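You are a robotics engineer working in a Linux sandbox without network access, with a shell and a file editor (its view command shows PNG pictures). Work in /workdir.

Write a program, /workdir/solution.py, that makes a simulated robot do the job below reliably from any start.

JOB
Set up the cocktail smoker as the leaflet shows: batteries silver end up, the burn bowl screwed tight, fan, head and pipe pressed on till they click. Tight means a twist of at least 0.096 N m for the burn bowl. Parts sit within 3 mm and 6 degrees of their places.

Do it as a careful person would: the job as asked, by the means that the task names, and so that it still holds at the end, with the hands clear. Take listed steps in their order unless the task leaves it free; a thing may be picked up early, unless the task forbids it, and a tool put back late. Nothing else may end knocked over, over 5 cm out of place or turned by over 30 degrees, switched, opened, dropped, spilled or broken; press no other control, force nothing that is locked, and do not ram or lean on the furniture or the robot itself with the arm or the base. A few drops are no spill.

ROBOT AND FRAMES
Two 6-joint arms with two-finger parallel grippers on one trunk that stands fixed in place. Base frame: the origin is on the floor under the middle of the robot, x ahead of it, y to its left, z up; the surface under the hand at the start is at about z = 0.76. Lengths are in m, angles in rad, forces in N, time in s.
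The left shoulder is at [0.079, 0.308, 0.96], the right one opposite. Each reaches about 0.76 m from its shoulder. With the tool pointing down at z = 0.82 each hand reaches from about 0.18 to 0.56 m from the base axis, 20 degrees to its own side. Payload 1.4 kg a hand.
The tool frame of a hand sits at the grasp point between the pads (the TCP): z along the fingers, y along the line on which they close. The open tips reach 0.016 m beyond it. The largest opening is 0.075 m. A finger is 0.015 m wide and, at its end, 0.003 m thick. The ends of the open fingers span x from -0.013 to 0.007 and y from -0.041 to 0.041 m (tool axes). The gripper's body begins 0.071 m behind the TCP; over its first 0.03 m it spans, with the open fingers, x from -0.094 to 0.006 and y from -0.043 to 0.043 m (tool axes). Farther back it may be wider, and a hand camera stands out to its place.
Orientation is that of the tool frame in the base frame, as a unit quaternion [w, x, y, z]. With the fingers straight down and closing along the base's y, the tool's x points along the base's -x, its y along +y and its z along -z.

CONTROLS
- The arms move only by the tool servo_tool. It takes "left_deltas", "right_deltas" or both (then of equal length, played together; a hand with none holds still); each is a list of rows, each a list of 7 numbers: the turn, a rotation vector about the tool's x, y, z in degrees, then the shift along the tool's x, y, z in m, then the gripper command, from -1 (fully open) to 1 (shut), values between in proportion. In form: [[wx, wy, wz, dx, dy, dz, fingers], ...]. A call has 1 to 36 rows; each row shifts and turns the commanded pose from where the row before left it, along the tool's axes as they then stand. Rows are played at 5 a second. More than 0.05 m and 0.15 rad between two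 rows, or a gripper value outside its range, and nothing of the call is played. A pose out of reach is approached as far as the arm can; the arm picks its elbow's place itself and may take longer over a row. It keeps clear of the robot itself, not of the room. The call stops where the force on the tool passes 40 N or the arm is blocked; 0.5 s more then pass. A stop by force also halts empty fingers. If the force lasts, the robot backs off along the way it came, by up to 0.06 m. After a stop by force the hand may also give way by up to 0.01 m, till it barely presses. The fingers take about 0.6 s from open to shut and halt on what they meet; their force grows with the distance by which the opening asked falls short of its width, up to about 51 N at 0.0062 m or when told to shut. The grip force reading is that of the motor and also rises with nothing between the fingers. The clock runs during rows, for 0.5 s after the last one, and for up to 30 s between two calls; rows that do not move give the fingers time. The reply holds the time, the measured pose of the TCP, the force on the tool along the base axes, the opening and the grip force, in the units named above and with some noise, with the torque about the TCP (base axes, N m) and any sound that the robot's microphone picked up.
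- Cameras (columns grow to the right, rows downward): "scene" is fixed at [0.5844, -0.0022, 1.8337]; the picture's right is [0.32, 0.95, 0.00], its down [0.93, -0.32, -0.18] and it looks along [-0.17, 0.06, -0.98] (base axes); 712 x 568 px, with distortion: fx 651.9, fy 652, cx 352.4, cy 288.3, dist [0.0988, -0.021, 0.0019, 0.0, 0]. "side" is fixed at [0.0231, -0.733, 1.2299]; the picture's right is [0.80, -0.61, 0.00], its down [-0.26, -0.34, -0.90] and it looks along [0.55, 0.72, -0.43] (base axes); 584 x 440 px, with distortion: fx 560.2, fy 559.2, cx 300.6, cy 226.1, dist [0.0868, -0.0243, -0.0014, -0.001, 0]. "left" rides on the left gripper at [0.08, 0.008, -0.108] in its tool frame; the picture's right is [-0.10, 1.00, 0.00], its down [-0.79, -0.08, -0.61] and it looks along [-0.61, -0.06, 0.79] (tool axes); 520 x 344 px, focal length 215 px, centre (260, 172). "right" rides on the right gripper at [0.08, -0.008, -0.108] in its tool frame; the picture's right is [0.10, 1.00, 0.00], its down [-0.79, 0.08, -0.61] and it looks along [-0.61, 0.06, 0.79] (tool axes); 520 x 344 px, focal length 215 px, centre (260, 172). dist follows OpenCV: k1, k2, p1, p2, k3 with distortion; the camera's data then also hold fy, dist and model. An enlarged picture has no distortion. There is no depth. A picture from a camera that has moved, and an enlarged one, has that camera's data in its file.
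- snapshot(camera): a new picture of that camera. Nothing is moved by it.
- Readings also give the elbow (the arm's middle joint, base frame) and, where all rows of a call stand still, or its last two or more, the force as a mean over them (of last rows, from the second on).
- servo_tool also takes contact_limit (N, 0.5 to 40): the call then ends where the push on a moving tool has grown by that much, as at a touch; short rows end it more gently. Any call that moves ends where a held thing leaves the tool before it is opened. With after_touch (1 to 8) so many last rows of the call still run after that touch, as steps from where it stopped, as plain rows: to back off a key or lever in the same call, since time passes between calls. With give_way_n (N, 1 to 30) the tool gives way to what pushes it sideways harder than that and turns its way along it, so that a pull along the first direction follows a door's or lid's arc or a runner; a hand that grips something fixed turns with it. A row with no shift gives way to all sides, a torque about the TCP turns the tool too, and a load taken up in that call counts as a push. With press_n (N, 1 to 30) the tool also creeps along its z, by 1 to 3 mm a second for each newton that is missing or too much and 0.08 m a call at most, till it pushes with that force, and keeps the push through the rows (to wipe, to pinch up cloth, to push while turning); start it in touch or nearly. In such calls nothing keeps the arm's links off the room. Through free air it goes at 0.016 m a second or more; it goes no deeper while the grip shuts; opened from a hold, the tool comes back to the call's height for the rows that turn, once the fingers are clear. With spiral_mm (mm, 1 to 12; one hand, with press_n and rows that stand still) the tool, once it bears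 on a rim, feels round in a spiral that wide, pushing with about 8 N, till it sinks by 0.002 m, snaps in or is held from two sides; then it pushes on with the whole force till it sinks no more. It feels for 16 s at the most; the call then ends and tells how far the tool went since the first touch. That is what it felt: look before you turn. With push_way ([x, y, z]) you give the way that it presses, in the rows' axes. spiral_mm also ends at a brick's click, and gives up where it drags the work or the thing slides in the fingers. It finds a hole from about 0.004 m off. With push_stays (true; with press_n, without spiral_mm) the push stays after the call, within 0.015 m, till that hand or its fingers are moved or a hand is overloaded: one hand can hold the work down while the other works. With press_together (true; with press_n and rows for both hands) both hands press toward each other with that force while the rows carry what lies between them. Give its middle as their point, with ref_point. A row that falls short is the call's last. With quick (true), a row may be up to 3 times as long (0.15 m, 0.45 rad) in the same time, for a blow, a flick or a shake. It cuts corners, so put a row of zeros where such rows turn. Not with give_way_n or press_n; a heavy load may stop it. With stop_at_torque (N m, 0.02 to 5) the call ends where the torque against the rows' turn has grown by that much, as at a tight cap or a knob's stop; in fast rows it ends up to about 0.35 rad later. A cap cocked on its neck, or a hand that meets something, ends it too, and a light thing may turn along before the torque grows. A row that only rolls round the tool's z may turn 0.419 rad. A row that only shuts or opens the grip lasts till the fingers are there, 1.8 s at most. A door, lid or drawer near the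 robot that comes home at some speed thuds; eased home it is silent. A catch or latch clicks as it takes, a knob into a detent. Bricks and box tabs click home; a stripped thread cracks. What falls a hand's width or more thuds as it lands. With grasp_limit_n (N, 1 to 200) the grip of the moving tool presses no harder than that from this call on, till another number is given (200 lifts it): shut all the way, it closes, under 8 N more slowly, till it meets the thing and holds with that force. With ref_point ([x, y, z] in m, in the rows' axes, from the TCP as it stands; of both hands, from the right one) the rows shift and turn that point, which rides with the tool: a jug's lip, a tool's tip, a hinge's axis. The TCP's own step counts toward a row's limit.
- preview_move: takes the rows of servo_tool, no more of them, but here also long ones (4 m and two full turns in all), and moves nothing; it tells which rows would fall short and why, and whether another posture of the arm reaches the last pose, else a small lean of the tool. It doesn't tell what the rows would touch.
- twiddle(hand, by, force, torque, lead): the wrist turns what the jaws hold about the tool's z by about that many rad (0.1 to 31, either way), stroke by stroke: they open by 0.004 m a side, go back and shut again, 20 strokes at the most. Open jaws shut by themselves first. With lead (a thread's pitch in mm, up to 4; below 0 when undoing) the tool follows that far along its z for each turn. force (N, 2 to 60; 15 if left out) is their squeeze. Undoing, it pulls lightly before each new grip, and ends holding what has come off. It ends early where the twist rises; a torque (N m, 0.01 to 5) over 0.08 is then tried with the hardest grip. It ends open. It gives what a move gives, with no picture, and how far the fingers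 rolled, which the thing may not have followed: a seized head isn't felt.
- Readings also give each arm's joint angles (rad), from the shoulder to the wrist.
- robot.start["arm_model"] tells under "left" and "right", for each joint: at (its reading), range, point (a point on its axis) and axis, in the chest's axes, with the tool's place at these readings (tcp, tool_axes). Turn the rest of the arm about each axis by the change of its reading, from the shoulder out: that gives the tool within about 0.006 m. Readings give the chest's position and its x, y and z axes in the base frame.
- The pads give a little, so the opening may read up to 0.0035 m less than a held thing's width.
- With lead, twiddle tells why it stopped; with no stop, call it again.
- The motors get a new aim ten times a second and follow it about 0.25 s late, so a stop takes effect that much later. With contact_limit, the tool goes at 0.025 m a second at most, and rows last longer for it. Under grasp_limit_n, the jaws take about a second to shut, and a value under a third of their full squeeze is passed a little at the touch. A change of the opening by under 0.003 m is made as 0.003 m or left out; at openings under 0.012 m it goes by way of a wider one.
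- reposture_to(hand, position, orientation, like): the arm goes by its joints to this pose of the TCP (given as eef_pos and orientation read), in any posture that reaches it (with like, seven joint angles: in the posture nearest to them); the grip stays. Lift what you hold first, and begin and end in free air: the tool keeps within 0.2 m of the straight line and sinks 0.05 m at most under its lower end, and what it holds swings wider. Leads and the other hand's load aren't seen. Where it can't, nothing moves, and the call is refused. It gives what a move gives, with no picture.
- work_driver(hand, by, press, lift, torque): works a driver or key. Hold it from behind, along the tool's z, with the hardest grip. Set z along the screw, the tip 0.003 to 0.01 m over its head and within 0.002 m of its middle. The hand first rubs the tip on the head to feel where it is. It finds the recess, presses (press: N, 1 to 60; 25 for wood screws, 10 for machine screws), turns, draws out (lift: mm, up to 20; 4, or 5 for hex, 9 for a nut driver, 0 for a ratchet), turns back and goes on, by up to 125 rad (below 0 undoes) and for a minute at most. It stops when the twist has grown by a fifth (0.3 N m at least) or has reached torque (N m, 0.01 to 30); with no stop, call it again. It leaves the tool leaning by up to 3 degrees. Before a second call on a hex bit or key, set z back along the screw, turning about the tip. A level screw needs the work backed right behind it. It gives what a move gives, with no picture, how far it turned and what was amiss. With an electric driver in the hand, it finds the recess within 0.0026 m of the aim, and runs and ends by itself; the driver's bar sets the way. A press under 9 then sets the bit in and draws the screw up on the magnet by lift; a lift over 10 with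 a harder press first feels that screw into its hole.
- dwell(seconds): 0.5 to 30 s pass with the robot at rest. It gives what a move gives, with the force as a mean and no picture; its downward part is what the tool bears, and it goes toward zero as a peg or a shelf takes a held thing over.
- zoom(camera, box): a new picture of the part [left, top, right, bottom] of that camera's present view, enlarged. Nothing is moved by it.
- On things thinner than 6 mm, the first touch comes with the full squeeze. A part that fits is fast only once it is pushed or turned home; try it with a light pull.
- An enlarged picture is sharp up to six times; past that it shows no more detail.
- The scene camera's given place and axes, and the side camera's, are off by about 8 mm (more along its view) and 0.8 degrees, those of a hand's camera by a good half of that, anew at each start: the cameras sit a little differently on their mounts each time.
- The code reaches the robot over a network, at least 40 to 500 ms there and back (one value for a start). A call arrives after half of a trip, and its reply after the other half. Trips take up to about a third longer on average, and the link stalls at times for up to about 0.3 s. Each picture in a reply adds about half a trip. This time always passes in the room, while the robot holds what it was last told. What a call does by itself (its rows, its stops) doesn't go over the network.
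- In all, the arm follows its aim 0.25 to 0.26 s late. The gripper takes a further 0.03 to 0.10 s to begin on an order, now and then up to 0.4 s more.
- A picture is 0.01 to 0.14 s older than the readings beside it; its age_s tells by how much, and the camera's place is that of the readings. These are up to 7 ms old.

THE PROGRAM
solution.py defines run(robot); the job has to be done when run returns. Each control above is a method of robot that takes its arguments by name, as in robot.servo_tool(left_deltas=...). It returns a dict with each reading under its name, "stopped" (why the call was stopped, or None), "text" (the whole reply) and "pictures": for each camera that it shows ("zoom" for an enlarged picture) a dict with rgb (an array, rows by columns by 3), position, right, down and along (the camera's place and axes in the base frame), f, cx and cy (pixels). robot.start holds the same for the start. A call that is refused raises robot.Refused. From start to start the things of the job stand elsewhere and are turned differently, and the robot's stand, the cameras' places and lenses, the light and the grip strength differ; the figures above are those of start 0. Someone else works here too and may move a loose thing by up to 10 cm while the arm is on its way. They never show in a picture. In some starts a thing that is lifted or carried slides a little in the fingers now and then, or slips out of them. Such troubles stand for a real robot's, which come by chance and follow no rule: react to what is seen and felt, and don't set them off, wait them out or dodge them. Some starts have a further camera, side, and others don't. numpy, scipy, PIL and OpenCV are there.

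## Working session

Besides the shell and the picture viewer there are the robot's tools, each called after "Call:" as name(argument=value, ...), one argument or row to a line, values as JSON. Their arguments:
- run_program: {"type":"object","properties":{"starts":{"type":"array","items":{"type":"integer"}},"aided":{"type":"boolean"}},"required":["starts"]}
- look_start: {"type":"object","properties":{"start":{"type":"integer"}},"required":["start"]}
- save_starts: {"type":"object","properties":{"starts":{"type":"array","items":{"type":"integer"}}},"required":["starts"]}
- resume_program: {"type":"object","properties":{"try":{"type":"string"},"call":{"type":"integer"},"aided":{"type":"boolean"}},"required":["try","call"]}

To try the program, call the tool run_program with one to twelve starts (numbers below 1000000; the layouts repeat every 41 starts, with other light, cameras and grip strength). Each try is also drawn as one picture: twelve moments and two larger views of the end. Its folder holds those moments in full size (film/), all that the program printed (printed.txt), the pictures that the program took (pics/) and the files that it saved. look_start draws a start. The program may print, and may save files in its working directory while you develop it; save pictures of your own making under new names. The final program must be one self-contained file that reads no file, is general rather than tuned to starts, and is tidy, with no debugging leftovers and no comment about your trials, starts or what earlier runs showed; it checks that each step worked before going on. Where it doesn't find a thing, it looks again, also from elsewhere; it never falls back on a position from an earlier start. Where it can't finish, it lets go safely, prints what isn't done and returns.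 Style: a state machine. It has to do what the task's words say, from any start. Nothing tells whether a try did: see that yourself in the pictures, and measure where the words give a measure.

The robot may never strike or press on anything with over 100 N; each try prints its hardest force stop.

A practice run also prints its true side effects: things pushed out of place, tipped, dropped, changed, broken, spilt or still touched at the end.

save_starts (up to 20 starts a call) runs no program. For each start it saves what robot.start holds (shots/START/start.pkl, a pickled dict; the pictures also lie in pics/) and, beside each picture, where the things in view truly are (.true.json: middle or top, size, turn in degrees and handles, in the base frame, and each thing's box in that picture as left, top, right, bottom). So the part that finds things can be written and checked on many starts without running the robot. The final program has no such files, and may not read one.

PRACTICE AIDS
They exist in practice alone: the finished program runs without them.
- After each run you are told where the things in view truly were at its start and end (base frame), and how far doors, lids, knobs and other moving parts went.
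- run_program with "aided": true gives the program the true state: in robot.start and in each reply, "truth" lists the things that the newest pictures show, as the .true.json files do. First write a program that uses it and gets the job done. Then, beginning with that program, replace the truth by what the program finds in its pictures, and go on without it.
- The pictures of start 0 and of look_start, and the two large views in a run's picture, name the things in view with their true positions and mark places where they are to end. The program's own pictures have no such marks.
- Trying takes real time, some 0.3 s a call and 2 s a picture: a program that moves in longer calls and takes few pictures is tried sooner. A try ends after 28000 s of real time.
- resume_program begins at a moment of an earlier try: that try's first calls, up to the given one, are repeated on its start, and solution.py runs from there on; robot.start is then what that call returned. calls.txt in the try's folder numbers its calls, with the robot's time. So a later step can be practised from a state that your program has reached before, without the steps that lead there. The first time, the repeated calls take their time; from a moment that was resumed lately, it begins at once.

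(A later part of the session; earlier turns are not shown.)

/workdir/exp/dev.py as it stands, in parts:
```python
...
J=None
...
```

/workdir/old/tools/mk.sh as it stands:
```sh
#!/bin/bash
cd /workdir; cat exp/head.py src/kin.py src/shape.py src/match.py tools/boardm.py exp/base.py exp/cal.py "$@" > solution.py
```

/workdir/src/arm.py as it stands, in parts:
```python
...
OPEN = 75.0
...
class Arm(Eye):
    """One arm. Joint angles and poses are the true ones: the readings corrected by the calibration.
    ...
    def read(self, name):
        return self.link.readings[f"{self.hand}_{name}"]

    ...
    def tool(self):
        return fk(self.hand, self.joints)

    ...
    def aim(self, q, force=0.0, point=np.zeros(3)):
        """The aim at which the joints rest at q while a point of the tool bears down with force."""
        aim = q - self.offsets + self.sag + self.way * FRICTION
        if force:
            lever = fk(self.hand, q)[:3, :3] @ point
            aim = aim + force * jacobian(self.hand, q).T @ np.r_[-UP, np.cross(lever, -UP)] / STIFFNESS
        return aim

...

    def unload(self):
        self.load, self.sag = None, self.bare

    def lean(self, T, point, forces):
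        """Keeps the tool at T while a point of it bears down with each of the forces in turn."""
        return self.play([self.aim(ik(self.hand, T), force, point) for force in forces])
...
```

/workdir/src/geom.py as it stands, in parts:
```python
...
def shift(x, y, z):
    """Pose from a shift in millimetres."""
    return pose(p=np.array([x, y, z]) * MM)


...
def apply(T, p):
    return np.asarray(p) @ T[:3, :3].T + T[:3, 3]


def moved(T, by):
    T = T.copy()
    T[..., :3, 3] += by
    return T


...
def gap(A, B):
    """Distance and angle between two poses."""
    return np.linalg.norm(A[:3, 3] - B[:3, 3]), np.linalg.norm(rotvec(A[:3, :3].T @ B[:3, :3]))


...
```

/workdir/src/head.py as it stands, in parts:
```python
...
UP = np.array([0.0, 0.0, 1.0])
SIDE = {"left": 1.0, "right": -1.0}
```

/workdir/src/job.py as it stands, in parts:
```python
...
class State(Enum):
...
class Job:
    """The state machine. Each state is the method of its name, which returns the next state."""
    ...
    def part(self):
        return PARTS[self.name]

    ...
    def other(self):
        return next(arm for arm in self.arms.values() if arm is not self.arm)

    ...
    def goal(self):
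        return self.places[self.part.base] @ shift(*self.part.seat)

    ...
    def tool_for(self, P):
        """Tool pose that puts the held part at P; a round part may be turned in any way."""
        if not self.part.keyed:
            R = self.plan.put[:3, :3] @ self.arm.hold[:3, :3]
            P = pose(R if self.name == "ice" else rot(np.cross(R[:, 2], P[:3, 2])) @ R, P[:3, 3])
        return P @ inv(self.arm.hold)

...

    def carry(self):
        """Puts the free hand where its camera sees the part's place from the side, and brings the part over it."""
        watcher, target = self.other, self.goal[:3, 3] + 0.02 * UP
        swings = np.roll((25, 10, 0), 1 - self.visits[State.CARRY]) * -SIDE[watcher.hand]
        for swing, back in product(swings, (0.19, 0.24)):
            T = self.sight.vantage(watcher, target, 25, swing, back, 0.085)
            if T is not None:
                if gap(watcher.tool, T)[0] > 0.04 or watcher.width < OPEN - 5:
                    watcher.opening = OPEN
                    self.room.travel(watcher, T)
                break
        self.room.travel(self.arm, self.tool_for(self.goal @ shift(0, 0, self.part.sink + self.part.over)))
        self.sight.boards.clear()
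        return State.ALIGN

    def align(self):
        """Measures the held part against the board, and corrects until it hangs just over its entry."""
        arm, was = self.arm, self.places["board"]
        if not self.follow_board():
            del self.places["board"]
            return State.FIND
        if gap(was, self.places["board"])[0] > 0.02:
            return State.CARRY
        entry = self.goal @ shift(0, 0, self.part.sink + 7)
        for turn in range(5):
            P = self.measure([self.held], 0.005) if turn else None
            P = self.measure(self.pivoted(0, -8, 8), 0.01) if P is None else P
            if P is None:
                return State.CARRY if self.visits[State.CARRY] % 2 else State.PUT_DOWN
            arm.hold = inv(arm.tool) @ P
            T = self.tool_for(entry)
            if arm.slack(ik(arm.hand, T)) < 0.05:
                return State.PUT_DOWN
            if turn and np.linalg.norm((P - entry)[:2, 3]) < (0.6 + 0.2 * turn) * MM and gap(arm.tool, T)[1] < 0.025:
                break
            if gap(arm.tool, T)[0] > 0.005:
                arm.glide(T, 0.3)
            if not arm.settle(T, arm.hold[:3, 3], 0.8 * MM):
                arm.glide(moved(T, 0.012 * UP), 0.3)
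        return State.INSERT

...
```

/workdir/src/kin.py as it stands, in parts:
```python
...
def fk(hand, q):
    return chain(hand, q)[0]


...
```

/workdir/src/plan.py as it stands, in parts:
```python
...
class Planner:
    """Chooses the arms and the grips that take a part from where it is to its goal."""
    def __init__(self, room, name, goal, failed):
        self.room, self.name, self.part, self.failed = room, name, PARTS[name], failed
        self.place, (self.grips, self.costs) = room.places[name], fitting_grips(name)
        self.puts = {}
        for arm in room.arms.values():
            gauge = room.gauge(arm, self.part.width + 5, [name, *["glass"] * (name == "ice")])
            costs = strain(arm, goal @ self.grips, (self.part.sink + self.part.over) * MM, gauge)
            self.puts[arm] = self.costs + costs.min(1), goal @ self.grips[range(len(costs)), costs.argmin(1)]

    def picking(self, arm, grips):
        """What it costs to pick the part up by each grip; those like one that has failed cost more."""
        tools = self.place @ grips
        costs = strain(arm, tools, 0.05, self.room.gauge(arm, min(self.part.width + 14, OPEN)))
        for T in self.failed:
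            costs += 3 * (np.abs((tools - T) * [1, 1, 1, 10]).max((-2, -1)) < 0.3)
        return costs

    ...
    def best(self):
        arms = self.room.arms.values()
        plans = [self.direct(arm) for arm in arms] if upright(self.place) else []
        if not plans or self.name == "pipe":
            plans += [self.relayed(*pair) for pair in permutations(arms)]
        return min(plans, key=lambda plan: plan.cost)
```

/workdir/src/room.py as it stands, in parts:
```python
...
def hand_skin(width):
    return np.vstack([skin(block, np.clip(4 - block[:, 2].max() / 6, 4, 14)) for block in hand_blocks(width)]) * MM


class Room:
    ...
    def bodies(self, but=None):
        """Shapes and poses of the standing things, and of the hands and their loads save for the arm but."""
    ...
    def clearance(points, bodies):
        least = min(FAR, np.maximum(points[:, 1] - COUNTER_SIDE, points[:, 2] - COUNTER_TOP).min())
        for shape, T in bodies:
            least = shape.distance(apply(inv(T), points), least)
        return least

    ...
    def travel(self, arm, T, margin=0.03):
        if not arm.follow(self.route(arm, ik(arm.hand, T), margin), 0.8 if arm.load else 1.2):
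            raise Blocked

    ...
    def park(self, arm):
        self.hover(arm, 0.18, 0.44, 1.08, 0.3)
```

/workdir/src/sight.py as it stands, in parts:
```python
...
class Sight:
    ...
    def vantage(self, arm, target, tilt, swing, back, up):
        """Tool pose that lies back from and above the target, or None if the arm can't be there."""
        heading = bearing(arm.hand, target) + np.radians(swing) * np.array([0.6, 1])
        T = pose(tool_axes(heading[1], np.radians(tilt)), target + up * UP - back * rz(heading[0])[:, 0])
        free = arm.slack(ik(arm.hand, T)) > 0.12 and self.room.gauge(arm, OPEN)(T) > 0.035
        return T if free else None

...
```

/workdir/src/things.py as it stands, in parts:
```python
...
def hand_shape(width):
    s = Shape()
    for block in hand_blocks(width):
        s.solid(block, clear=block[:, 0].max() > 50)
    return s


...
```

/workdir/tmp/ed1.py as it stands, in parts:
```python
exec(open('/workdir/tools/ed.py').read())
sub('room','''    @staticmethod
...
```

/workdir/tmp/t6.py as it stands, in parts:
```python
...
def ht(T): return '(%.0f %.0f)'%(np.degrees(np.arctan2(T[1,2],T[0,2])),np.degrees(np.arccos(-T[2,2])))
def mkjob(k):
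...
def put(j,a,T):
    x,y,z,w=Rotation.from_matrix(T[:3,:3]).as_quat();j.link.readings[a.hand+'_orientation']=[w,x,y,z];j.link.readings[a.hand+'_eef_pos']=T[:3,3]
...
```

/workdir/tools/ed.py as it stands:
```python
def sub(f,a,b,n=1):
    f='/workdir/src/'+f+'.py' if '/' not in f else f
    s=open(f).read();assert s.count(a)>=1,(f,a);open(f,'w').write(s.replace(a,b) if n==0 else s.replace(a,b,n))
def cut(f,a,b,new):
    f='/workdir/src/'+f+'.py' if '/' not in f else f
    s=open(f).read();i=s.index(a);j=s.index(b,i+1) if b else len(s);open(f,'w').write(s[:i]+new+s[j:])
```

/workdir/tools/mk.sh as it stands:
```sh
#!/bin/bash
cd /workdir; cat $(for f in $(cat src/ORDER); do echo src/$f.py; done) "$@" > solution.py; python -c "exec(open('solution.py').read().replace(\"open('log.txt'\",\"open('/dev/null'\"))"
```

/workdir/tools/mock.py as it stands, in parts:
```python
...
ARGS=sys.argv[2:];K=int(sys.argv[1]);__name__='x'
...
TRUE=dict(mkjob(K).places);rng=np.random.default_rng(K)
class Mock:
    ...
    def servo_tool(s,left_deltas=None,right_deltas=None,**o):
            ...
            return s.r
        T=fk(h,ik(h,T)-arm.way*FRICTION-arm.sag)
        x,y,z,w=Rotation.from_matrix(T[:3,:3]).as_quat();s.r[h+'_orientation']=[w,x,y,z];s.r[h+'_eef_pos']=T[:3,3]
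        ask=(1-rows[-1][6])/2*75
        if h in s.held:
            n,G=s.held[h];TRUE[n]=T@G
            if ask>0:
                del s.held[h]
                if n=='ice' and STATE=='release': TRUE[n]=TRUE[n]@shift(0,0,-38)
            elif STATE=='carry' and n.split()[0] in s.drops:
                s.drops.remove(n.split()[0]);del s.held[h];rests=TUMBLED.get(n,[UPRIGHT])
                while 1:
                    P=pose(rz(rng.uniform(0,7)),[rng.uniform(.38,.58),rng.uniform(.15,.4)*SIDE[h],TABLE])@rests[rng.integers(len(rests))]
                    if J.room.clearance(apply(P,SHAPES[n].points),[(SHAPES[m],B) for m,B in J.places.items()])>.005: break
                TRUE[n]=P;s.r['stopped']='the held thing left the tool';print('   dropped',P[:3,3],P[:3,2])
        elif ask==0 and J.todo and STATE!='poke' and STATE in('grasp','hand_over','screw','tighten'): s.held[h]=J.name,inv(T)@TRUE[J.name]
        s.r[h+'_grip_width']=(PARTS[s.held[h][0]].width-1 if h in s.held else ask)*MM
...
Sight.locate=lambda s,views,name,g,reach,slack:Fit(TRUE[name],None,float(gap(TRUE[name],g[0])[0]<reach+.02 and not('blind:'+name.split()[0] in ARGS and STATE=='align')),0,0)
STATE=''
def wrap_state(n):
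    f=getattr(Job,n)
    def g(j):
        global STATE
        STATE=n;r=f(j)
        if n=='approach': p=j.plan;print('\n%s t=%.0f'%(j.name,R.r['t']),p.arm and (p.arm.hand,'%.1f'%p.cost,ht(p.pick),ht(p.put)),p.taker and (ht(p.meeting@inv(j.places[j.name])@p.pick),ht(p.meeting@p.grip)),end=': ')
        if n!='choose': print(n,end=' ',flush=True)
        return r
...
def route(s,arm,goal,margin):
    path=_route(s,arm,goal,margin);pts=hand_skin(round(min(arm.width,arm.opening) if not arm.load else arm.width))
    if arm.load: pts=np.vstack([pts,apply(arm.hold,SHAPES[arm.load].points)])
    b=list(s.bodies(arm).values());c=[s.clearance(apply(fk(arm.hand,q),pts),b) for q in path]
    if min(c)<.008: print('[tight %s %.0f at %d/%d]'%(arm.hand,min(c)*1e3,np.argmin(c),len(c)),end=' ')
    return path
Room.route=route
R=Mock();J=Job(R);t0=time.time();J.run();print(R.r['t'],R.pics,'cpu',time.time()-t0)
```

View /workdir/start0/pics/000_side.png

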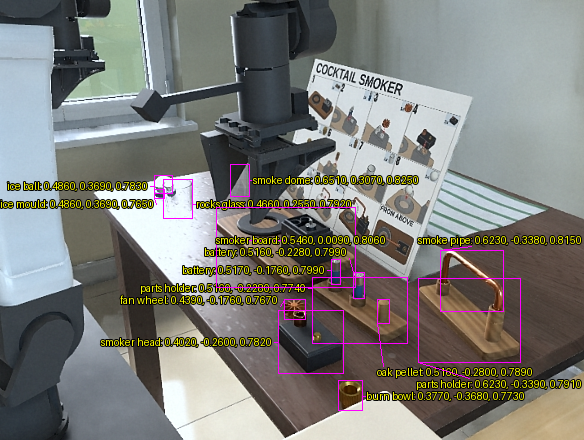

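```bash
cd /workdir && ls runs | tail -5; d=$(ls -d runs/021*); grep -n -E "insert|release|check" $d/trace.txt | tail -22 | cut -c1-260; grep -n -A40 "== insert \['glass" $d/log.txt | cut -c1-220 | head -70
```

```text
017_start2
018_start1
019_start1
020_start1
021_start1
10:158 insert right 11 part [0.6 -0.0 110.6 deg | -0.9 -0.2 4.5 mm] lag [-4.  3.  1.  5.  3.  2.] way [-1 -1  1 -1 -1  1] sag [-0. -5. -8. -3.  1. -1.] F [-2.3, -0.4, -1.2] M [0.02, -0.04, 0.0] w 26.0
60:216 release right 3 part  lag [  2.  -2.  11. -11.   5.   3.] way [0 0 0 0 0 0] sag [-1. -2. -8.  6. -1. -1.] F [-2.9, -0.8, -1.4] M [0.0, -0.03, -0.01] w 35.0
61:217 release right 7 part  lag [-0.  4.  8. -7. -1.  1.] way [ 0  1 -1  1  0  0] sag [-1. -2. -8.  6. -1. -1.] F [-3.1, -0.8, -1.2] M [0.0, 0.0, -0.02] w 35.0
62:218 check right 3 part  lag [ -1.   3.  13. -10.  -3.   1.] way [ 0  1 -1  1  0  0] sag [-1. -2. -8.  6. -1. -1.] F [1.7, 0.3, 0.8] M [0.0, 0.03, 0.02] w 75.0
78:257 insert right 9 part [-0.2 0.6 28.0 deg | -0.1 -0.4 9.9 mm] lag [ 3. -2. 16.  6. -3.  8.] way [ 1 -1  1 -1 -1  1] sag [ -2. -11.  12. -11.   1.   3.] F [-0.3, -1.4, 0.2] M [0.05, -0.03, 0.01] w 14.1
79:258 insert right 6 part [0.1 0.4 27.8 deg | 0.1 0.1 1.1 mm] lag [  6.   7.  15. -13.  13.   5.] way [ 1  1  1 -1  1  1] sag [ -2. -11.  12. -11.   1.   3.] F [0.8, 0.5, 0.5] M [-0.02, 0.02, 0.01] w 14.1
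83:262 release right 3 part  lag [ 4.  8. -5.  1.  1.  5.] way [ 1  1 -1  1 -1 -1] sag [-2. -2.  2. -3. -2.  4.] F [-2.0, -1.5, -1.3] M [-0.03, -0.05, -0.02] w 23.1
84:263 release right 7 part  lag [  3. -19.  -3.   0.  -4.  -2.] way [ 1 -1 -1  1 -1 -1] sag [-2. -2.  2. -3. -2.  4.] F [0.1, -0.4, -1.1] M [0.0, -0.02, -0.01] w 23.1
85:264 check right 3 part  lag [  2. -18.  14. -16.   1.   0.] way [ 1 -1 -1  1 -1 -1] sag [-2. -2.  2. -3. -2.  4.] F [-0.4, -1.0, -1.2] M [0.02, -0.03, 0.01] w 75.0
104:311 insert left 10 part [0.0 0.2 90.4 deg | -0.1 -0.8 -0.6 mm] lag [ 10.  33. -19.   9.  -2.  -1.] way [ 1  1  1 -1  1  1] sag [  7.   7. -34.   2.  -1.  -3.] F [-1.2, 2.1, 1.3] M [-0.02, -0.03, -0.08] w 55.9
105:312 insert left 4 part [-0.1 -0.0 90.6 deg | -2.1 1.1 0.5 mm] lag [  7.  20. -36.  -5.  -5.   1.] way [-1  1 -1 -1 -1  1] sag [  7.   7. -34.   2.  -1.  -3.] F [-0.5, 0.1, -0.4] M [0.03, 0.05, 0.01] w 55.9
109:316 release left 3 part  lag [ 12. -11. -24.  -3.  -5. -11.] way [ 1 -1  1 -1 -1 -1] sag [  5.  10. -13.  -3.  -1.  -3.] F [0.3, -0.6, -1.0] M [-0.03, 0.04, 0.03] w 66.0
110:317 release left 8 part  lag [ 10.   5. -46.  26.  -6.  -7.] way [ 1 -1 -1  1 -1 -1] sag [  5.  10. -13.  -3.  -1.  -3.] F [0.6, 0.3, -1.4] M [-0.01, -0.06, 0.03] w 66.0
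111:318 check left 3 part  lag [  8.   6. -44.  23.  -9.  -7.] way [ 1 -1 -1  1 -1 -1] sag [  5.  10. -13.  -3.  -1.  -3.] F [-0.7, 0.2, -1.4] M [-0.03, 0.0, -0.01] w 75.0
125:355 insert left 9 part [0.2 0.2 79.8 deg | -0.6 0.5 -3.2 mm] lag [ 10.  36. -20.  25.  -4.  -2.] way [ 1  1  1 -1  1  1] sag [  5.  13. -32.  11.  -4.  -5.] F [0.3, 0.0, 1.3] M [-0.04, -0.01, 0.01] w 38.9
126:356 release left 3 part  lag [  9.  34. -14.  25.  -4.  -6.] way [ 1  1  1 -1  1  1] sag [  7.  13. -20.   3.  -0.  -3.] F [-1.7, 1.1, 2.2] M [-0.04, 0.0, -0.04] w 40.5
127:357 release left 9 part  lag [ 10. -11. -39.   3.  -0.  -3.] way [ 1 -1 -1  1  1  1] sag [  7.  13. -20.   3.  -0.  -3.] F [0.2, 0.7, -2.5] M [-0.03, -0.01, -0.01] w 40.5
128:358 check left 3 part  lag [ 10.  -9. -40.   3.  -1.  -4.] way [ 1 -1 -1  1  1  1] sag [  7.  13. -20.   3.  -0.  -3.] F [-1.2, 0.3, -3.1] M [-0.05, -0.02, -0.05] w 40.8
111:== insert ['glass'] t 489.0 real 951 call 310
112-    play [0.0 0.2 90.4 deg | -0.1 -0.8 -0.6 mm] F [-1.96  1.5   2.33] M [-0.02, -0.03, -0.08] w 55.9
113-    play [-0.1 -0.0 90.6 deg | -2.1 1.1 0.5 mm] F [-0.5  0.1 -0.4] M [0.03, 0.05, 0.01] w 55.9
114-== press ['glass'] t 494.6 real 961 call 312
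115-    play [-0.2 0.2 90.6 deg | -2.0 0.1 -1.1 mm] F [-0.72  0.47  3.1 ] M [-0.04, 0.0, -0.02] w 55.9
116-    play [-0.2 0.1 90.6 deg | -1.5 0.7 -0.2 mm] F [-5.1  2.1 -1.6] M [-0.05, -0.03, -0.01] w 55.9
117-    play [-0.2 0.0 90.5 deg | 0.5 0.1 0.8 mm] F [ 2.4 -0.7 -1.2] M [0.02, -0.01, 0.02] w 55.9
118-== release ['glass'] t 499.2 real 972 call 315
119-  grip (66,) 66.0 0.0
120-== check ['glass'] t 503.1 real 977 call 317
121-  grip (75.0,) 75.0 0.2
122-  locate glass 0.75 268 moved [-0.1 -0.2 -0.2 deg | 0.4 -0.4 -0.3 mm] goal [-0.1 -0.2 -0.2 deg | 0.4 -0.4 -0.3 mm] 2
123-== approach ['ice'] t 504.4 real 984 call 326
124-  plan ('left', '3.5', '(-11 30)', '(-24 30)')
125-  locate ice 0.93 41 moved [-0.0 -0.0 0.0 deg | -0.2 2.1 -1.4 mm] 1
126-  locate ice 0.96 39 moved [-0.4 0.1 -0.6 deg | -1.0 -2.3 0.2 mm] 1
127-== grasp ['ice'] t 512.4 real 993 call 330
128-  settle True [0.24 0.76 0.99]
129-  grip (0, 15) 38.9 10.7
130-== carry ['ice'] t 525.1 real 1011 call 336
131-== align ['ice'] t 530.2 real 1019 call 338
132-  locate ice 0.83 72 moved [-0.1 0.0 0.1 deg | -0.8 1.8 -1.4 mm] goal [-0.2 0.2 79.1 deg | -1.6 -2.6 29.9 mm] 2
133-  settle True [-0.09 -0.33  0.36]
134-  locate ice 0.80 71 moved [-0.0 0.0 -0.0 deg | 0.1 0.0 -0.4 mm] goal [0.3 0.0 79.7 deg | 0.4 0.1 10.0 mm] 2
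135-== insert ['ice'] t 538.2 real 1038 call 354
136-    play [0.2 0.2 79.8 deg | -0.6 0.5 -3.2 mm] F [0.28 0.25 1.56] M [-0.04, -0.01, 0.01] w 38.9
137-== release ['ice'] t 542.3 real 1044 call 355
138-  grip (44,) 40.5 0.1
139-== check ['ice'] t 546.2 real 1053 call 357
140-  grip (75.0,) 40.8 0.1
141-  locate ice 0.68 89 moved [-0.9 0.2 -0.2 deg | -0.8 -2.0 -0.7 mm] goal [-0.9 0.2 -0.2 deg | -0.8 -2.0 -0.7 mm] 2
142-== approach ['dome'] t 552.3 real 1066 call 363
143-  plan ('left', '4.2', '(-1 45)', '(-24 45)')
144-  locate dome 0.31 114 moved [-0.4 -4.8 0.1 deg | 16.4 -0.4 13.8 mm] 1
145-== find ['dome'] t 557.4 real 1074 call 365
146-== approach ['dome'] t 567.2 real 1104 call 376
147-  plan ('left', '4.2', '(0 45)', '(-24 45)')
148-  locate dome 0.36 110 moved [0.7 -2.6 1.3 deg | 1.5 6.6 8.9 mm] 1
149-== find ['dome'] t 574.5 real 1116 call 378
150-== approach ['dome'] t 579.4 real 1135 call 388
151-  plan ('left', '4.6', '(-0 50)', '(-24 50)')
```

```bash
cd /workdir && cat > tmp/e.py <<'EOF'
exec(open('tools/ed.py').read())
sub('arm','''    def unload(self):
        self.load, self.sag = None, self.bare
''','''    def unload(self):
        """Takes the load to be borne elsewhere, and aims at where the arm is, so that it won't spring when it lets go."""
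        self.load, self.sag, self.way = None, self.bare, np.zeros(6)
        self.aimed = self.aim(self.joints)
''')
sub('plan','''[name, *["glass"] * (name == "ice")])''','''[*SIDE, name, *["glass"] * (name == "ice")])''')
sub('plan','''min(self.part.width + 14, OPEN)))''','''min(self.part.width + 14, OPEN), SIDE))''')
sub('job','''                    self.room.travel(watcher, T)
                break
''','''                    self.room.travel(watcher, T)
                break
        else:
            self.room.park(watcher)
''')
sub('/workdir/tools/mock.py',"STATE=''\ndef wrap","_aim=Arm.aim\nArm.aim=lambda s,q,*a:_aim(s,q)\nSTATE=''\ndef wrap")
EOF
python tmp/e.py; time python tools/mock.py 3
```

```text
find calibrate 
first battery t=14 ('right', '4.3', '(10 25)', '(35 25)') None: approach grasp carry align insert press release check 
second battery t=69 ('right', '4.8', '(10 25)', '(15 25)') None: approach grasp [tight right 6 at 24/25] carry align insert press release check 
fan t=120 ('right', '3.4', '(19 20)', '(55 20)') None: approach grasp carry align insert press release check 
head t=158 ('right', '4.1', '(17 25)', '(15 25)') None: approach grasp carry align insert press release check 
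bowl t=195 ('right', '2.0', '(-18 20)', '(25 20)') None: approach grasp carry align insert thread screw screw screw screw screw screw screw screw screw tighten tighten tighten release check recentre screw tighten tighten tighten release check recentre screw tighten tighten tighten release check recentre screw tighten tighten tighten release check recentre screw give_up Not done: bowl, pellet, glass, ice, dome, pipe
finish 531.9999999999987 133 cpu 12.818864107131958
real	0m13.264s
user	0m13.330s
sys	0m0.056s
```

```bash
cd /workdir && cat > tmp/e.py <<'EOF'
exec(open('tools/ed.py').read())
sub('/workdir/tools/mock.py',"                if n=='ice' and","                if n=='bowl' and STATE in('screw','tighten','release'): TRUE[n]=J.goal\n                if n=='ice' and")
EOF
python tmp/e.py; nproc; for k in 3 4 5; do python tools/mock.py $k > tmp/m$k.txt 2>&1 & done; python tools/mock.py 6 drop:first drop:pipe drop:bowl noclick > tmp/m6.txt 2>&1; wait; tail -n 7 tmp/m[345].txt; cat tmp/m6.txt
```

```text
2
==> tmp/m3.txt <==
bowl t=195 ('right', '2.0', '(-18 20)', '(25 20)') None: approach grasp carry align insert thread screw screw screw screw screw screw screw screw screw tighten tighten tighten release check 
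pellet t=362 ('right', '3.8', '(10 25)', '(25 25)') None: approach grasp carry align insert press release check 
glass t=399 ('left', '2.7', '(-18 25)', '(-25 25)') None: approach grasp carry align insert release check 
ice t=433 ('left', '3.1', '(2 25)', '(-25 25)') None: approach grasp carry align insert release check 
dome t=466 ('left', '3.8', '(2 40)', '(-25 40)') None: approach grasp carry align insert release check 
pipe t=504 ('right', '15.5', '(-6 61)', '(-5 50)') ('(103 61)', '(-60 50)'): approach grasp hand_over [tight left -19 at 39/41] carry align insert press release check [tight left -16 at 0/44] The smoker is set up.
finish 586.7999999999994 217 cpu 54.27167224884033

==> tmp/m4.txt <==
bowl t=193 ('right', '2.9', '(2 30)', '(31 30)') None: approach grasp carry align insert thread screw screw screw screw screw screw screw screw screw tighten tighten tighten release check 
pellet t=360 ('right', '4.2', '(3 30)', '(31 30)') None: approach grasp carry align insert press release check 
glass t=397 ('left', '1.8', '(2 15)', '(-19 15)') None: approach grasp carry align insert release check 
ice t=431 ('left', '2.2', '(22 15)', '(-19 15)') None: approach grasp carry align insert release check 
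dome t=465 ('left', '2.5', '(24 25)', '(-19 25)') None: approach grasp carry align insert release check 
pipe t=502 ('right', '12.1', '(34 25)', '(1 40)') ('(89 60)', '(12 49)'): approach grasp hand_over carry align insert press release check The smoker is set up.
finish 583.5999999999992 217 cpu 57.462390422821045

==> tmp/m5.txt <==
bowl t=195 ('right', '2.0', '(-23 20)', '(24 20)') None: approach grasp carry align insert thread screw screw screw screw screw screw screw screw screw tighten tighten tighten release check 
pellet t=363 ('right', '3.3', '(-9 20)', '(24 20)') None: approach grasp carry align insert press release check 
glass t=400 ('left', '2.3', '(-22 20)', '(-26 20)') None: approach grasp carry align insert release check 
ice t=434 ('left', '2.6', '(10 20)', '(-26 20)') None: approach grasp carry align insert release check 
dome t=467 ('left', '2.9', '(-2 30)', '(-26 30)') None: approach grasp carry align insert release check 
pipe t=502 ('right', '17.0', '(-14 42)', '(-6 50)') ('(-9 54)', '(-114 71)'): approach grasp hand_over [tight left -18 at 66/68] carry align insert press release check [tight left -16 at 0/44] The smoker is set up.
finish 590.1999999999992 217 cpu 57.20305132865906
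find calibrate 
first battery t=13 ('right', '4.7', '(6 30)', '(38 30)') None: approach grasp    dropped [ 0.47 -0.23  0.77] [-0.81 -0.59  0.  ]
lost find 
first battery t=49 ('right', '12.3', '(36 30)', '(-42 40)') ('(103 36)', '(-50 67)'): approach grasp hand_over carry align insert press release check 
second battery t=137 ('right', '4.8', '(6 25)', '(18 25)') None: approach grasp [tight right 6 at 31/32] carry align insert press release check 
fan t=197 ('right', '3.9', '(10 25)', '(58 25)') None: approach grasp carry align insert press release check poke check 
head t=274 ('right', '4.5', '(22 30)', '(18 30)') None: approach grasp carry align insert press release check poke check [tight right 5 at 0/45] 
bowl t=342 ('right', '2.4', '(-11 25)', '(28 25)') None: approach grasp    dropped [ 0.58 -0.31  0.79] [-0.  0. -1.]
lost find 
bowl t=374 ('right', '17.0', '(-0 20)', '(-42 60)') ('(37 62)', '(-120 60)'): approach grasp hand_over carry align insert thread screw screw screw screw screw screw screw screw screw tighten tighten tighten release check 
pellet t=565 ('right', '4.2', '(-14 30)', '(28 30)') None: approach grasp carry align insert press release check 
glass t=606 ('left', '2.2', '(-34 20)', '(-22 20)') None: approach grasp carry align insert release check 
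ice t=639 ('left', '2.7', '(-6 20)', '(-22 20)') None: approach grasp carry align insert release check 
dome t=671 ('left', '2.9', '(-3 30)', '(-22 30)') None: approach grasp carry align insert release check 
pipe t=708 ('right', '9.0', '(-12 42)', '(-2 40)') ('(73 32)', '(-35 67)'): approach grasp [tight left 6 at 109/118] hand_over [tight left -18 at 55/56]    dropped [0.59 0.25 0.76] [-0.99  0.12  0.  ]
lost [tight left -16 at 0/41] find 
pipe t=782 ('left', '10.2', '(-97 10)', '(57 36)') ('(-46 67)', '(35 45)'): approach grasp hand_over carry align insert press release check poke check The smoker is set up.
finish 893.3999999999977 274 cpu 70.14120292663574
```

```bash
cd /workdir && cat > tmp/e.py <<'EOF'
exec(open('tools/ed.py').read())
sub('/workdir/tools/mock.py',"print('[tight %s %.0f at %d/%d]'%(arm.hand,min(c)*1e3,np.argmin(c),len(c)),end=' ')","print('[tight %s %.0f at %d/%d %s]'%(arm.hand,min(c)*1e3,np.argmin(c),len(c),min(s.bodies(arm).items(),key=lambda kv:s.clearance(apply(fk(arm.hand,path[np.argmin(c)]),pts),[kv[1]]))[0]),[a.tool[:3,3] for a in s.arms.values()],end=' ')")
sub('/workdir/tools/mock.py',"R=Mock();J=Job(R);","""R=Mock();J=Job(R)
for a in ARGS:
    if a.startswith('from:'):
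        J.places.update(TRUE);J.calibrated=True
        while J.name!=a[5:]: TRUE[J.name]=J.places[J.name]=J.goal@shift(0,0,-J.part.fall);J.untouched.discard(J.todo.pop(0))
""")
EOF
python tmp/e.py; python tools/mock.py 3 from:dome
```

```text
dome t=6 ('left', '3.8', '(2 40)', '(-25 40)') None: approach grasp carry align insert release check 
pipe t=47 ('right', '15.5', '(-6 61)', '(-5 50)') ('(103 61)', '(-60 50)'): approach grasp hand_over [tight left -19 at 39/41 right] [array([ 0.3 , -0.01,  1.  ]), array([ 0.41, -0.14,  0.97])] carry align insert press release check [tight left -16 at 0/44 right] [array([ 0.52, -0.03,  0.96]), array([ 0.41, -0.14,  0.97])] The smoker is set up.
finish 129.2 42 cpu 8.445890665054321
```

```bash
cd /workdir && cat > tmp/e.py <<'EOF'
exec(open('tools/ed.py').read())
cut('job','    def carry(self):','    def align(self):','''    def carry(self):
        """Puts the free hand where its camera sees the part's place from the side, and brings the part over it."""
        watcher, target = self.other, self.goal[:3, 3] + 0.02 * UP
        over = self.tool_for(self.goal @ shift(0, 0, self.part.sink + self.part.over))
        worker = [(hand_shape(round(OPEN)), T) for T in (over, self.tool_for(self.goal))]
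        swings = np.roll((25, 10, 0, 40), 1 - self.visits[State.CARRY]) * -SIDE[watcher.hand]
        for swing, back in product(swings, (0.19, 0.24)):
            T = self.sight.vantage(watcher, target, 25, swing, back, 0.085)
            if T is not None and self.room.clearance(apply(T, hand_skin(round(OPEN))), worker) > 0.025:
                if gap(watcher.tool, T)[0] > 0.04 or watcher.width < OPEN - 5:
                    watcher.opening = OPEN
                    self.room.travel(watcher, T)
                break
        else:
            self.room.park(watcher)
        self.room.travel(self.arm, over)
        self.sight.boards.clear()
        return State.ALIGN

''')
sub('/workdir/tools/mock.py',"        if n!='choose': print","        if n=='carry': print(j.other.tool[:3,3],'%.0f'%(1e3*j.room.clearance(apply(j.other.tool,hand_skin(75)),[(hand_shape(75),j.arm.tool)])),end=' ')\n        if n!='choose': print")
EOF
python tmp/e.py; (for k in 0 1 2 3 4 5; do python tools/mock.py $k from:pipe; done) > tmp/m3.txt 2>&1 & python tools/mock.py 7; wait; cat tmp/m3.txt
```

```text
find calibrate 
first battery t=13 ('right', '5.8', '(29 40)', '(46 40)') None: approach grasp [0.39 0.19 0.91] 60 carry align insert press release check 
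second battery t=68 ('right', '5.6', '(9 35)', '(36 35)') None: approach grasp [tight right 6 at 28/29 first battery] [array([0.39, 0.19, 0.91]), array([ 0.53, -0.14,  0.86])] [0.39 0.19 0.91] 33 carry align insert press release check 
fan t=125 ('left', '3.9', '(-53 25)', '(-14 25)') None: approach grasp [ 0.37 -0.16  0.95] 60 carry align insert press release check 
head t=171 ('right', '5.4', '(23 40)', '(26 40)') None: approach grasp [0.39 0.17 0.94] 30 carry align insert press release check 
bowl t=213 ('right', '3.6', '(33 35)', '(36 35)') None: approach grasp [0.39 0.17 0.94] 60 carry align insert thread screw screw screw screw screw screw screw screw screw tighten tighten tighten release check 
pellet t=377 ('right', '4.6', '(9 35)', '(36 35)') None: approach grasp [0.39 0.16 0.98] 60 carry align insert press release check 
glass t=417 ('left', '1.4', '(12 10)', '(-14 10)') None: approach grasp [0.42 0.01 0.88] 57 carry align insert release check 
ice t=451 ('left', '1.8', '(18 10)', '(-14 10)') None: approach grasp [0.42 0.01 0.93] 60 carry align insert release check 
dome t=484 ('left', '2.0', '(-4 20)', '(-14 20)') None: approach grasp [0.42 0.01 0.88] 60 carry align insert release check 
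pipe t=522 ('right', '8.5', '(3 61)', '(6 30)') ('(92 33)', '(-60 60)'): approach grasp hand_over [ 0.18 -0.44  1.08] 60 carry align insert press release check The smoker is set up.
finish 595.7999999999989 217 cpu 29.18681526184082

pipe t=7 ('right', '17.7', '(-18 70)', '(-4 40)') ('(109 45)', '(-50 67)'): approach grasp hand_over [ 0.18 -0.44  1.08] 60 carry align insert press release check The smoker is set up.
finish 83.4 22 cpu 7.105198860168457

pipe t=7 ('right', '13.0', '(-9 40)', '(-26 42)') ('(104 48)', '(-32 40)'): approach grasp hand_over [ 0.39 -0.16  0.97] 30 carry align insert press release check The smoker is set up.
finish 91.8 22 cpu 8.636632442474365

pipe t=8 ('right', '16.0', '(15 61)', '(5 30)') ('(-4 62)', '(-109 64)'): approach grasp hand_over [ 0.18 -0.44  1.08] 60 carry align insert press release check The smoker is set up.
finish 90.60000000000001 22 cpu 8.781408071517944

pipe t=6 ('right', '15.5', '(-6 61)', '(-5 50)') ('(103 61)', '(-60 50)'): approach grasp hand_over [ 0.18 -0.44  1.08] 60 carry align insert press release check The smoker is set up.
finish 82.60000000000001 22 cpu 6.103732585906982

pipe t=7 ('right', '12.1', '(34 25)', '(1 40)') ('(89 60)', '(12 49)'): approach grasp hand_over [ 0.18 -0.44  1.08] 60 carry align insert press release check The smoker is set up.
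finish 87.4 22 cpu 7.517215013504028

pipe t=5 ('right', '17.0', '(-14 42)', '(-6 50)') ('(-9 54)', '(-114 71)'): approach grasp hand_over [ 0.18 -0.44  1.08] 60 carry align insert press release check The smoker is set up.
finish 92.80000000000001 22 cpu 6.807138204574585
```

```bash
cd /workdir && cat > tmp/t7.py <<'EOF'
__name__='x'
exec(open('/workdir/tmp/t6.py').read())
for k in (0,2,3,4,5,7):
    j=mkjob(k)
    while j.name!='pipe': j.places[j.name]=j.goal@shift(0,0,-j.part.fall);j.todo.pop(0)
    pl=Planner(j.room,'pipe',j.goal,[]).best();del j.places['pipe']
    w=j.arms['right'];target=j.goal[:3,3]+.02*UP
    worker=[(hand_shape(75),T) for T in (pl.put,moved(pl.put,.034*UP))]
    print(k,'goal',j.goal[:3,3],'put',pl.put[:3,3],'x',pl.put[:3,0],ht(pl.put))
    for back in (.19,.24,.29):
        row=[]
        for sw in (0,10,25,40,55,70):
            T=j.sight.vantage(w,target,25,sw,back,.085)
            row.append('  --' if T is None else '%4.0f'%(1e3*j.room.clearance(apply(T,hand_skin(75)),worker)))
        print('  ',back,*row)
EOF
python tmp/t7.py
```

```text
0 goal [0.55 0.01 0.87] put [ 0.54 -0.01  0.95] x [0.07 1.   0.  ] (-4 40)
   0.19  -35  -35  -28  -18   -1   --
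   0.24   -5   -4    3   25   26   --
   0.29   23   25   37   60   60   --
2 goal [0.52 0.11 0.87] put [0.52 0.08 0.95] x [-0.09  1.    0.  ] (5 30)
   0.19  -20  -21  -18  -12   --   --
   0.24   13   13   16   29   34   --
   0.29   45   45   51   60   60   --
3 goal [ 0.54 -0.    0.87] put [ 0.53 -0.03  0.95] x [0.09 1.   0.  ] (-5 50)
   0.19  -35  -35  -31  -18   -1   --
   0.24  -13  -11   -2   25   19   --
   0.29   13   18   31   60   60   --
4 goal [0.53 0.08 0.87] put [0.53 0.06 0.95] x [-0.02  1.    0.  ] (1 40)
   0.19  -36  -33  -29  -15   -1   --
   0.24   -6   -5    4   29   23   --
   0.29   24   25   42   60   60   --
5 goal [0.52 0.01 0.87] put [ 0.51 -0.02  0.95] x [0.1  0.99 0.  ] (-6 50)
   0.19  -35  -37  -29  -11    2   --
   0.24  -12   -9    6   30   19   --
   0.29   14   20   43   60   60   --
7 goal [0.52 0.12 0.87] put [0.52 0.1  0.95] x [-0.1   0.99  0.  ] (6 30)
   0.19  -20  -21  -18  -11   --   --
   0.24   13   13   17   29   34   --
   0.29   46   44   51   60   60   --
```

```bash
cd /workdir && cat > tmp/e.py <<'EOF'
exec(open('tools/ed.py').read())
sub('job',"for swing, back in product(swings, (0.19, 0.24)):","for back, swing in product((0.19, 0.24, 0.29), swings):")
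EOF
python tmp/e.py; tools/mk.sh exp/dev.py
```

```text
(no output)
```

Call:
run_program(
  starts=[3],
)

```text
start 3: the program ran to its end; ended at 1149 s after 785 calls; force stops 0; side effects: none; picture: runs/022_start3/film.png
truly, at the start (base frame, m): battery middle [0.531, -0.216, 0.799], turned -80.0 degrees; battery middle [0.54, -0.268, 0.799], turned -80.0 degrees; oak pellet middle [0.549, -0.319, 0.789], turned -80.0 degrees; rocks glass middle [0.4, 0.235, 0.792], turned -108.0 degrees; ice ball middle [0.485, 0.312, 0.783], turned -88.0 degrees; smoke dome middle [0.651, 0.309, 0.825], turned -68.0 degrees; fan wheel middle [0.412, -0.186, 0.767], turned -111.0 degrees; smoker head middle [0.414, -0.325, 0.782], turned -93.0 degrees; burn bowl middle [0.506, -0.39, 0.773], turned -108.0 degrees; smoke pipe middle [0.709, -0.353, 0.815], turned 101.0 degrees; parts holder middle [0.54, -0.268, 0.774], turned -80.0 degrees; smoker board middle [0.538, -0.008, 0.806], turned -95.0 degrees; ice mould middle [0.485, 0.312, 0.765], turned -88.0 degrees; leaflet middle [0.704, -0.022, 0.905], turned -94.0 degrees
truly, at the end (base frame, m): battery middle [0.543, -0.073, 0.829], turned -55.0 degrees; battery middle [0.522, -0.071, 0.829], turned -75.0 degrees; oak pellet middle [0.529, -0.109, 0.89], turned -62.0 degrees; rocks glass middle [0.543, 0.053, 0.812], turned -132.0 degrees; ice ball middle [0.542, 0.053, 0.81], turned -114.0 degrees; smoke dome middle [0.542, 0.053, 0.845], turned -94.0 degrees; fan wheel middle [0.53, -0.103, 0.849], turned -113.0 degrees; smoker head middle [0.531, -0.091, 0.857], turned -95.0 degrees; burn bowl middle [0.529, -0.109, 0.876], turned 106.0 degrees; smoke pipe middle [0.538,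 -0.008, 0.905], turned -94.0 degrees; saucer middle [0.152, -0.828, 0.93], turned 175.0 degrees; shot glass middle [-0.033, -0.823, 0.95], turned 175.0 degrees; ice mould middle [0.485, 0.312, 0.765], turned -88.0 degrees
The smoker is set up.
```

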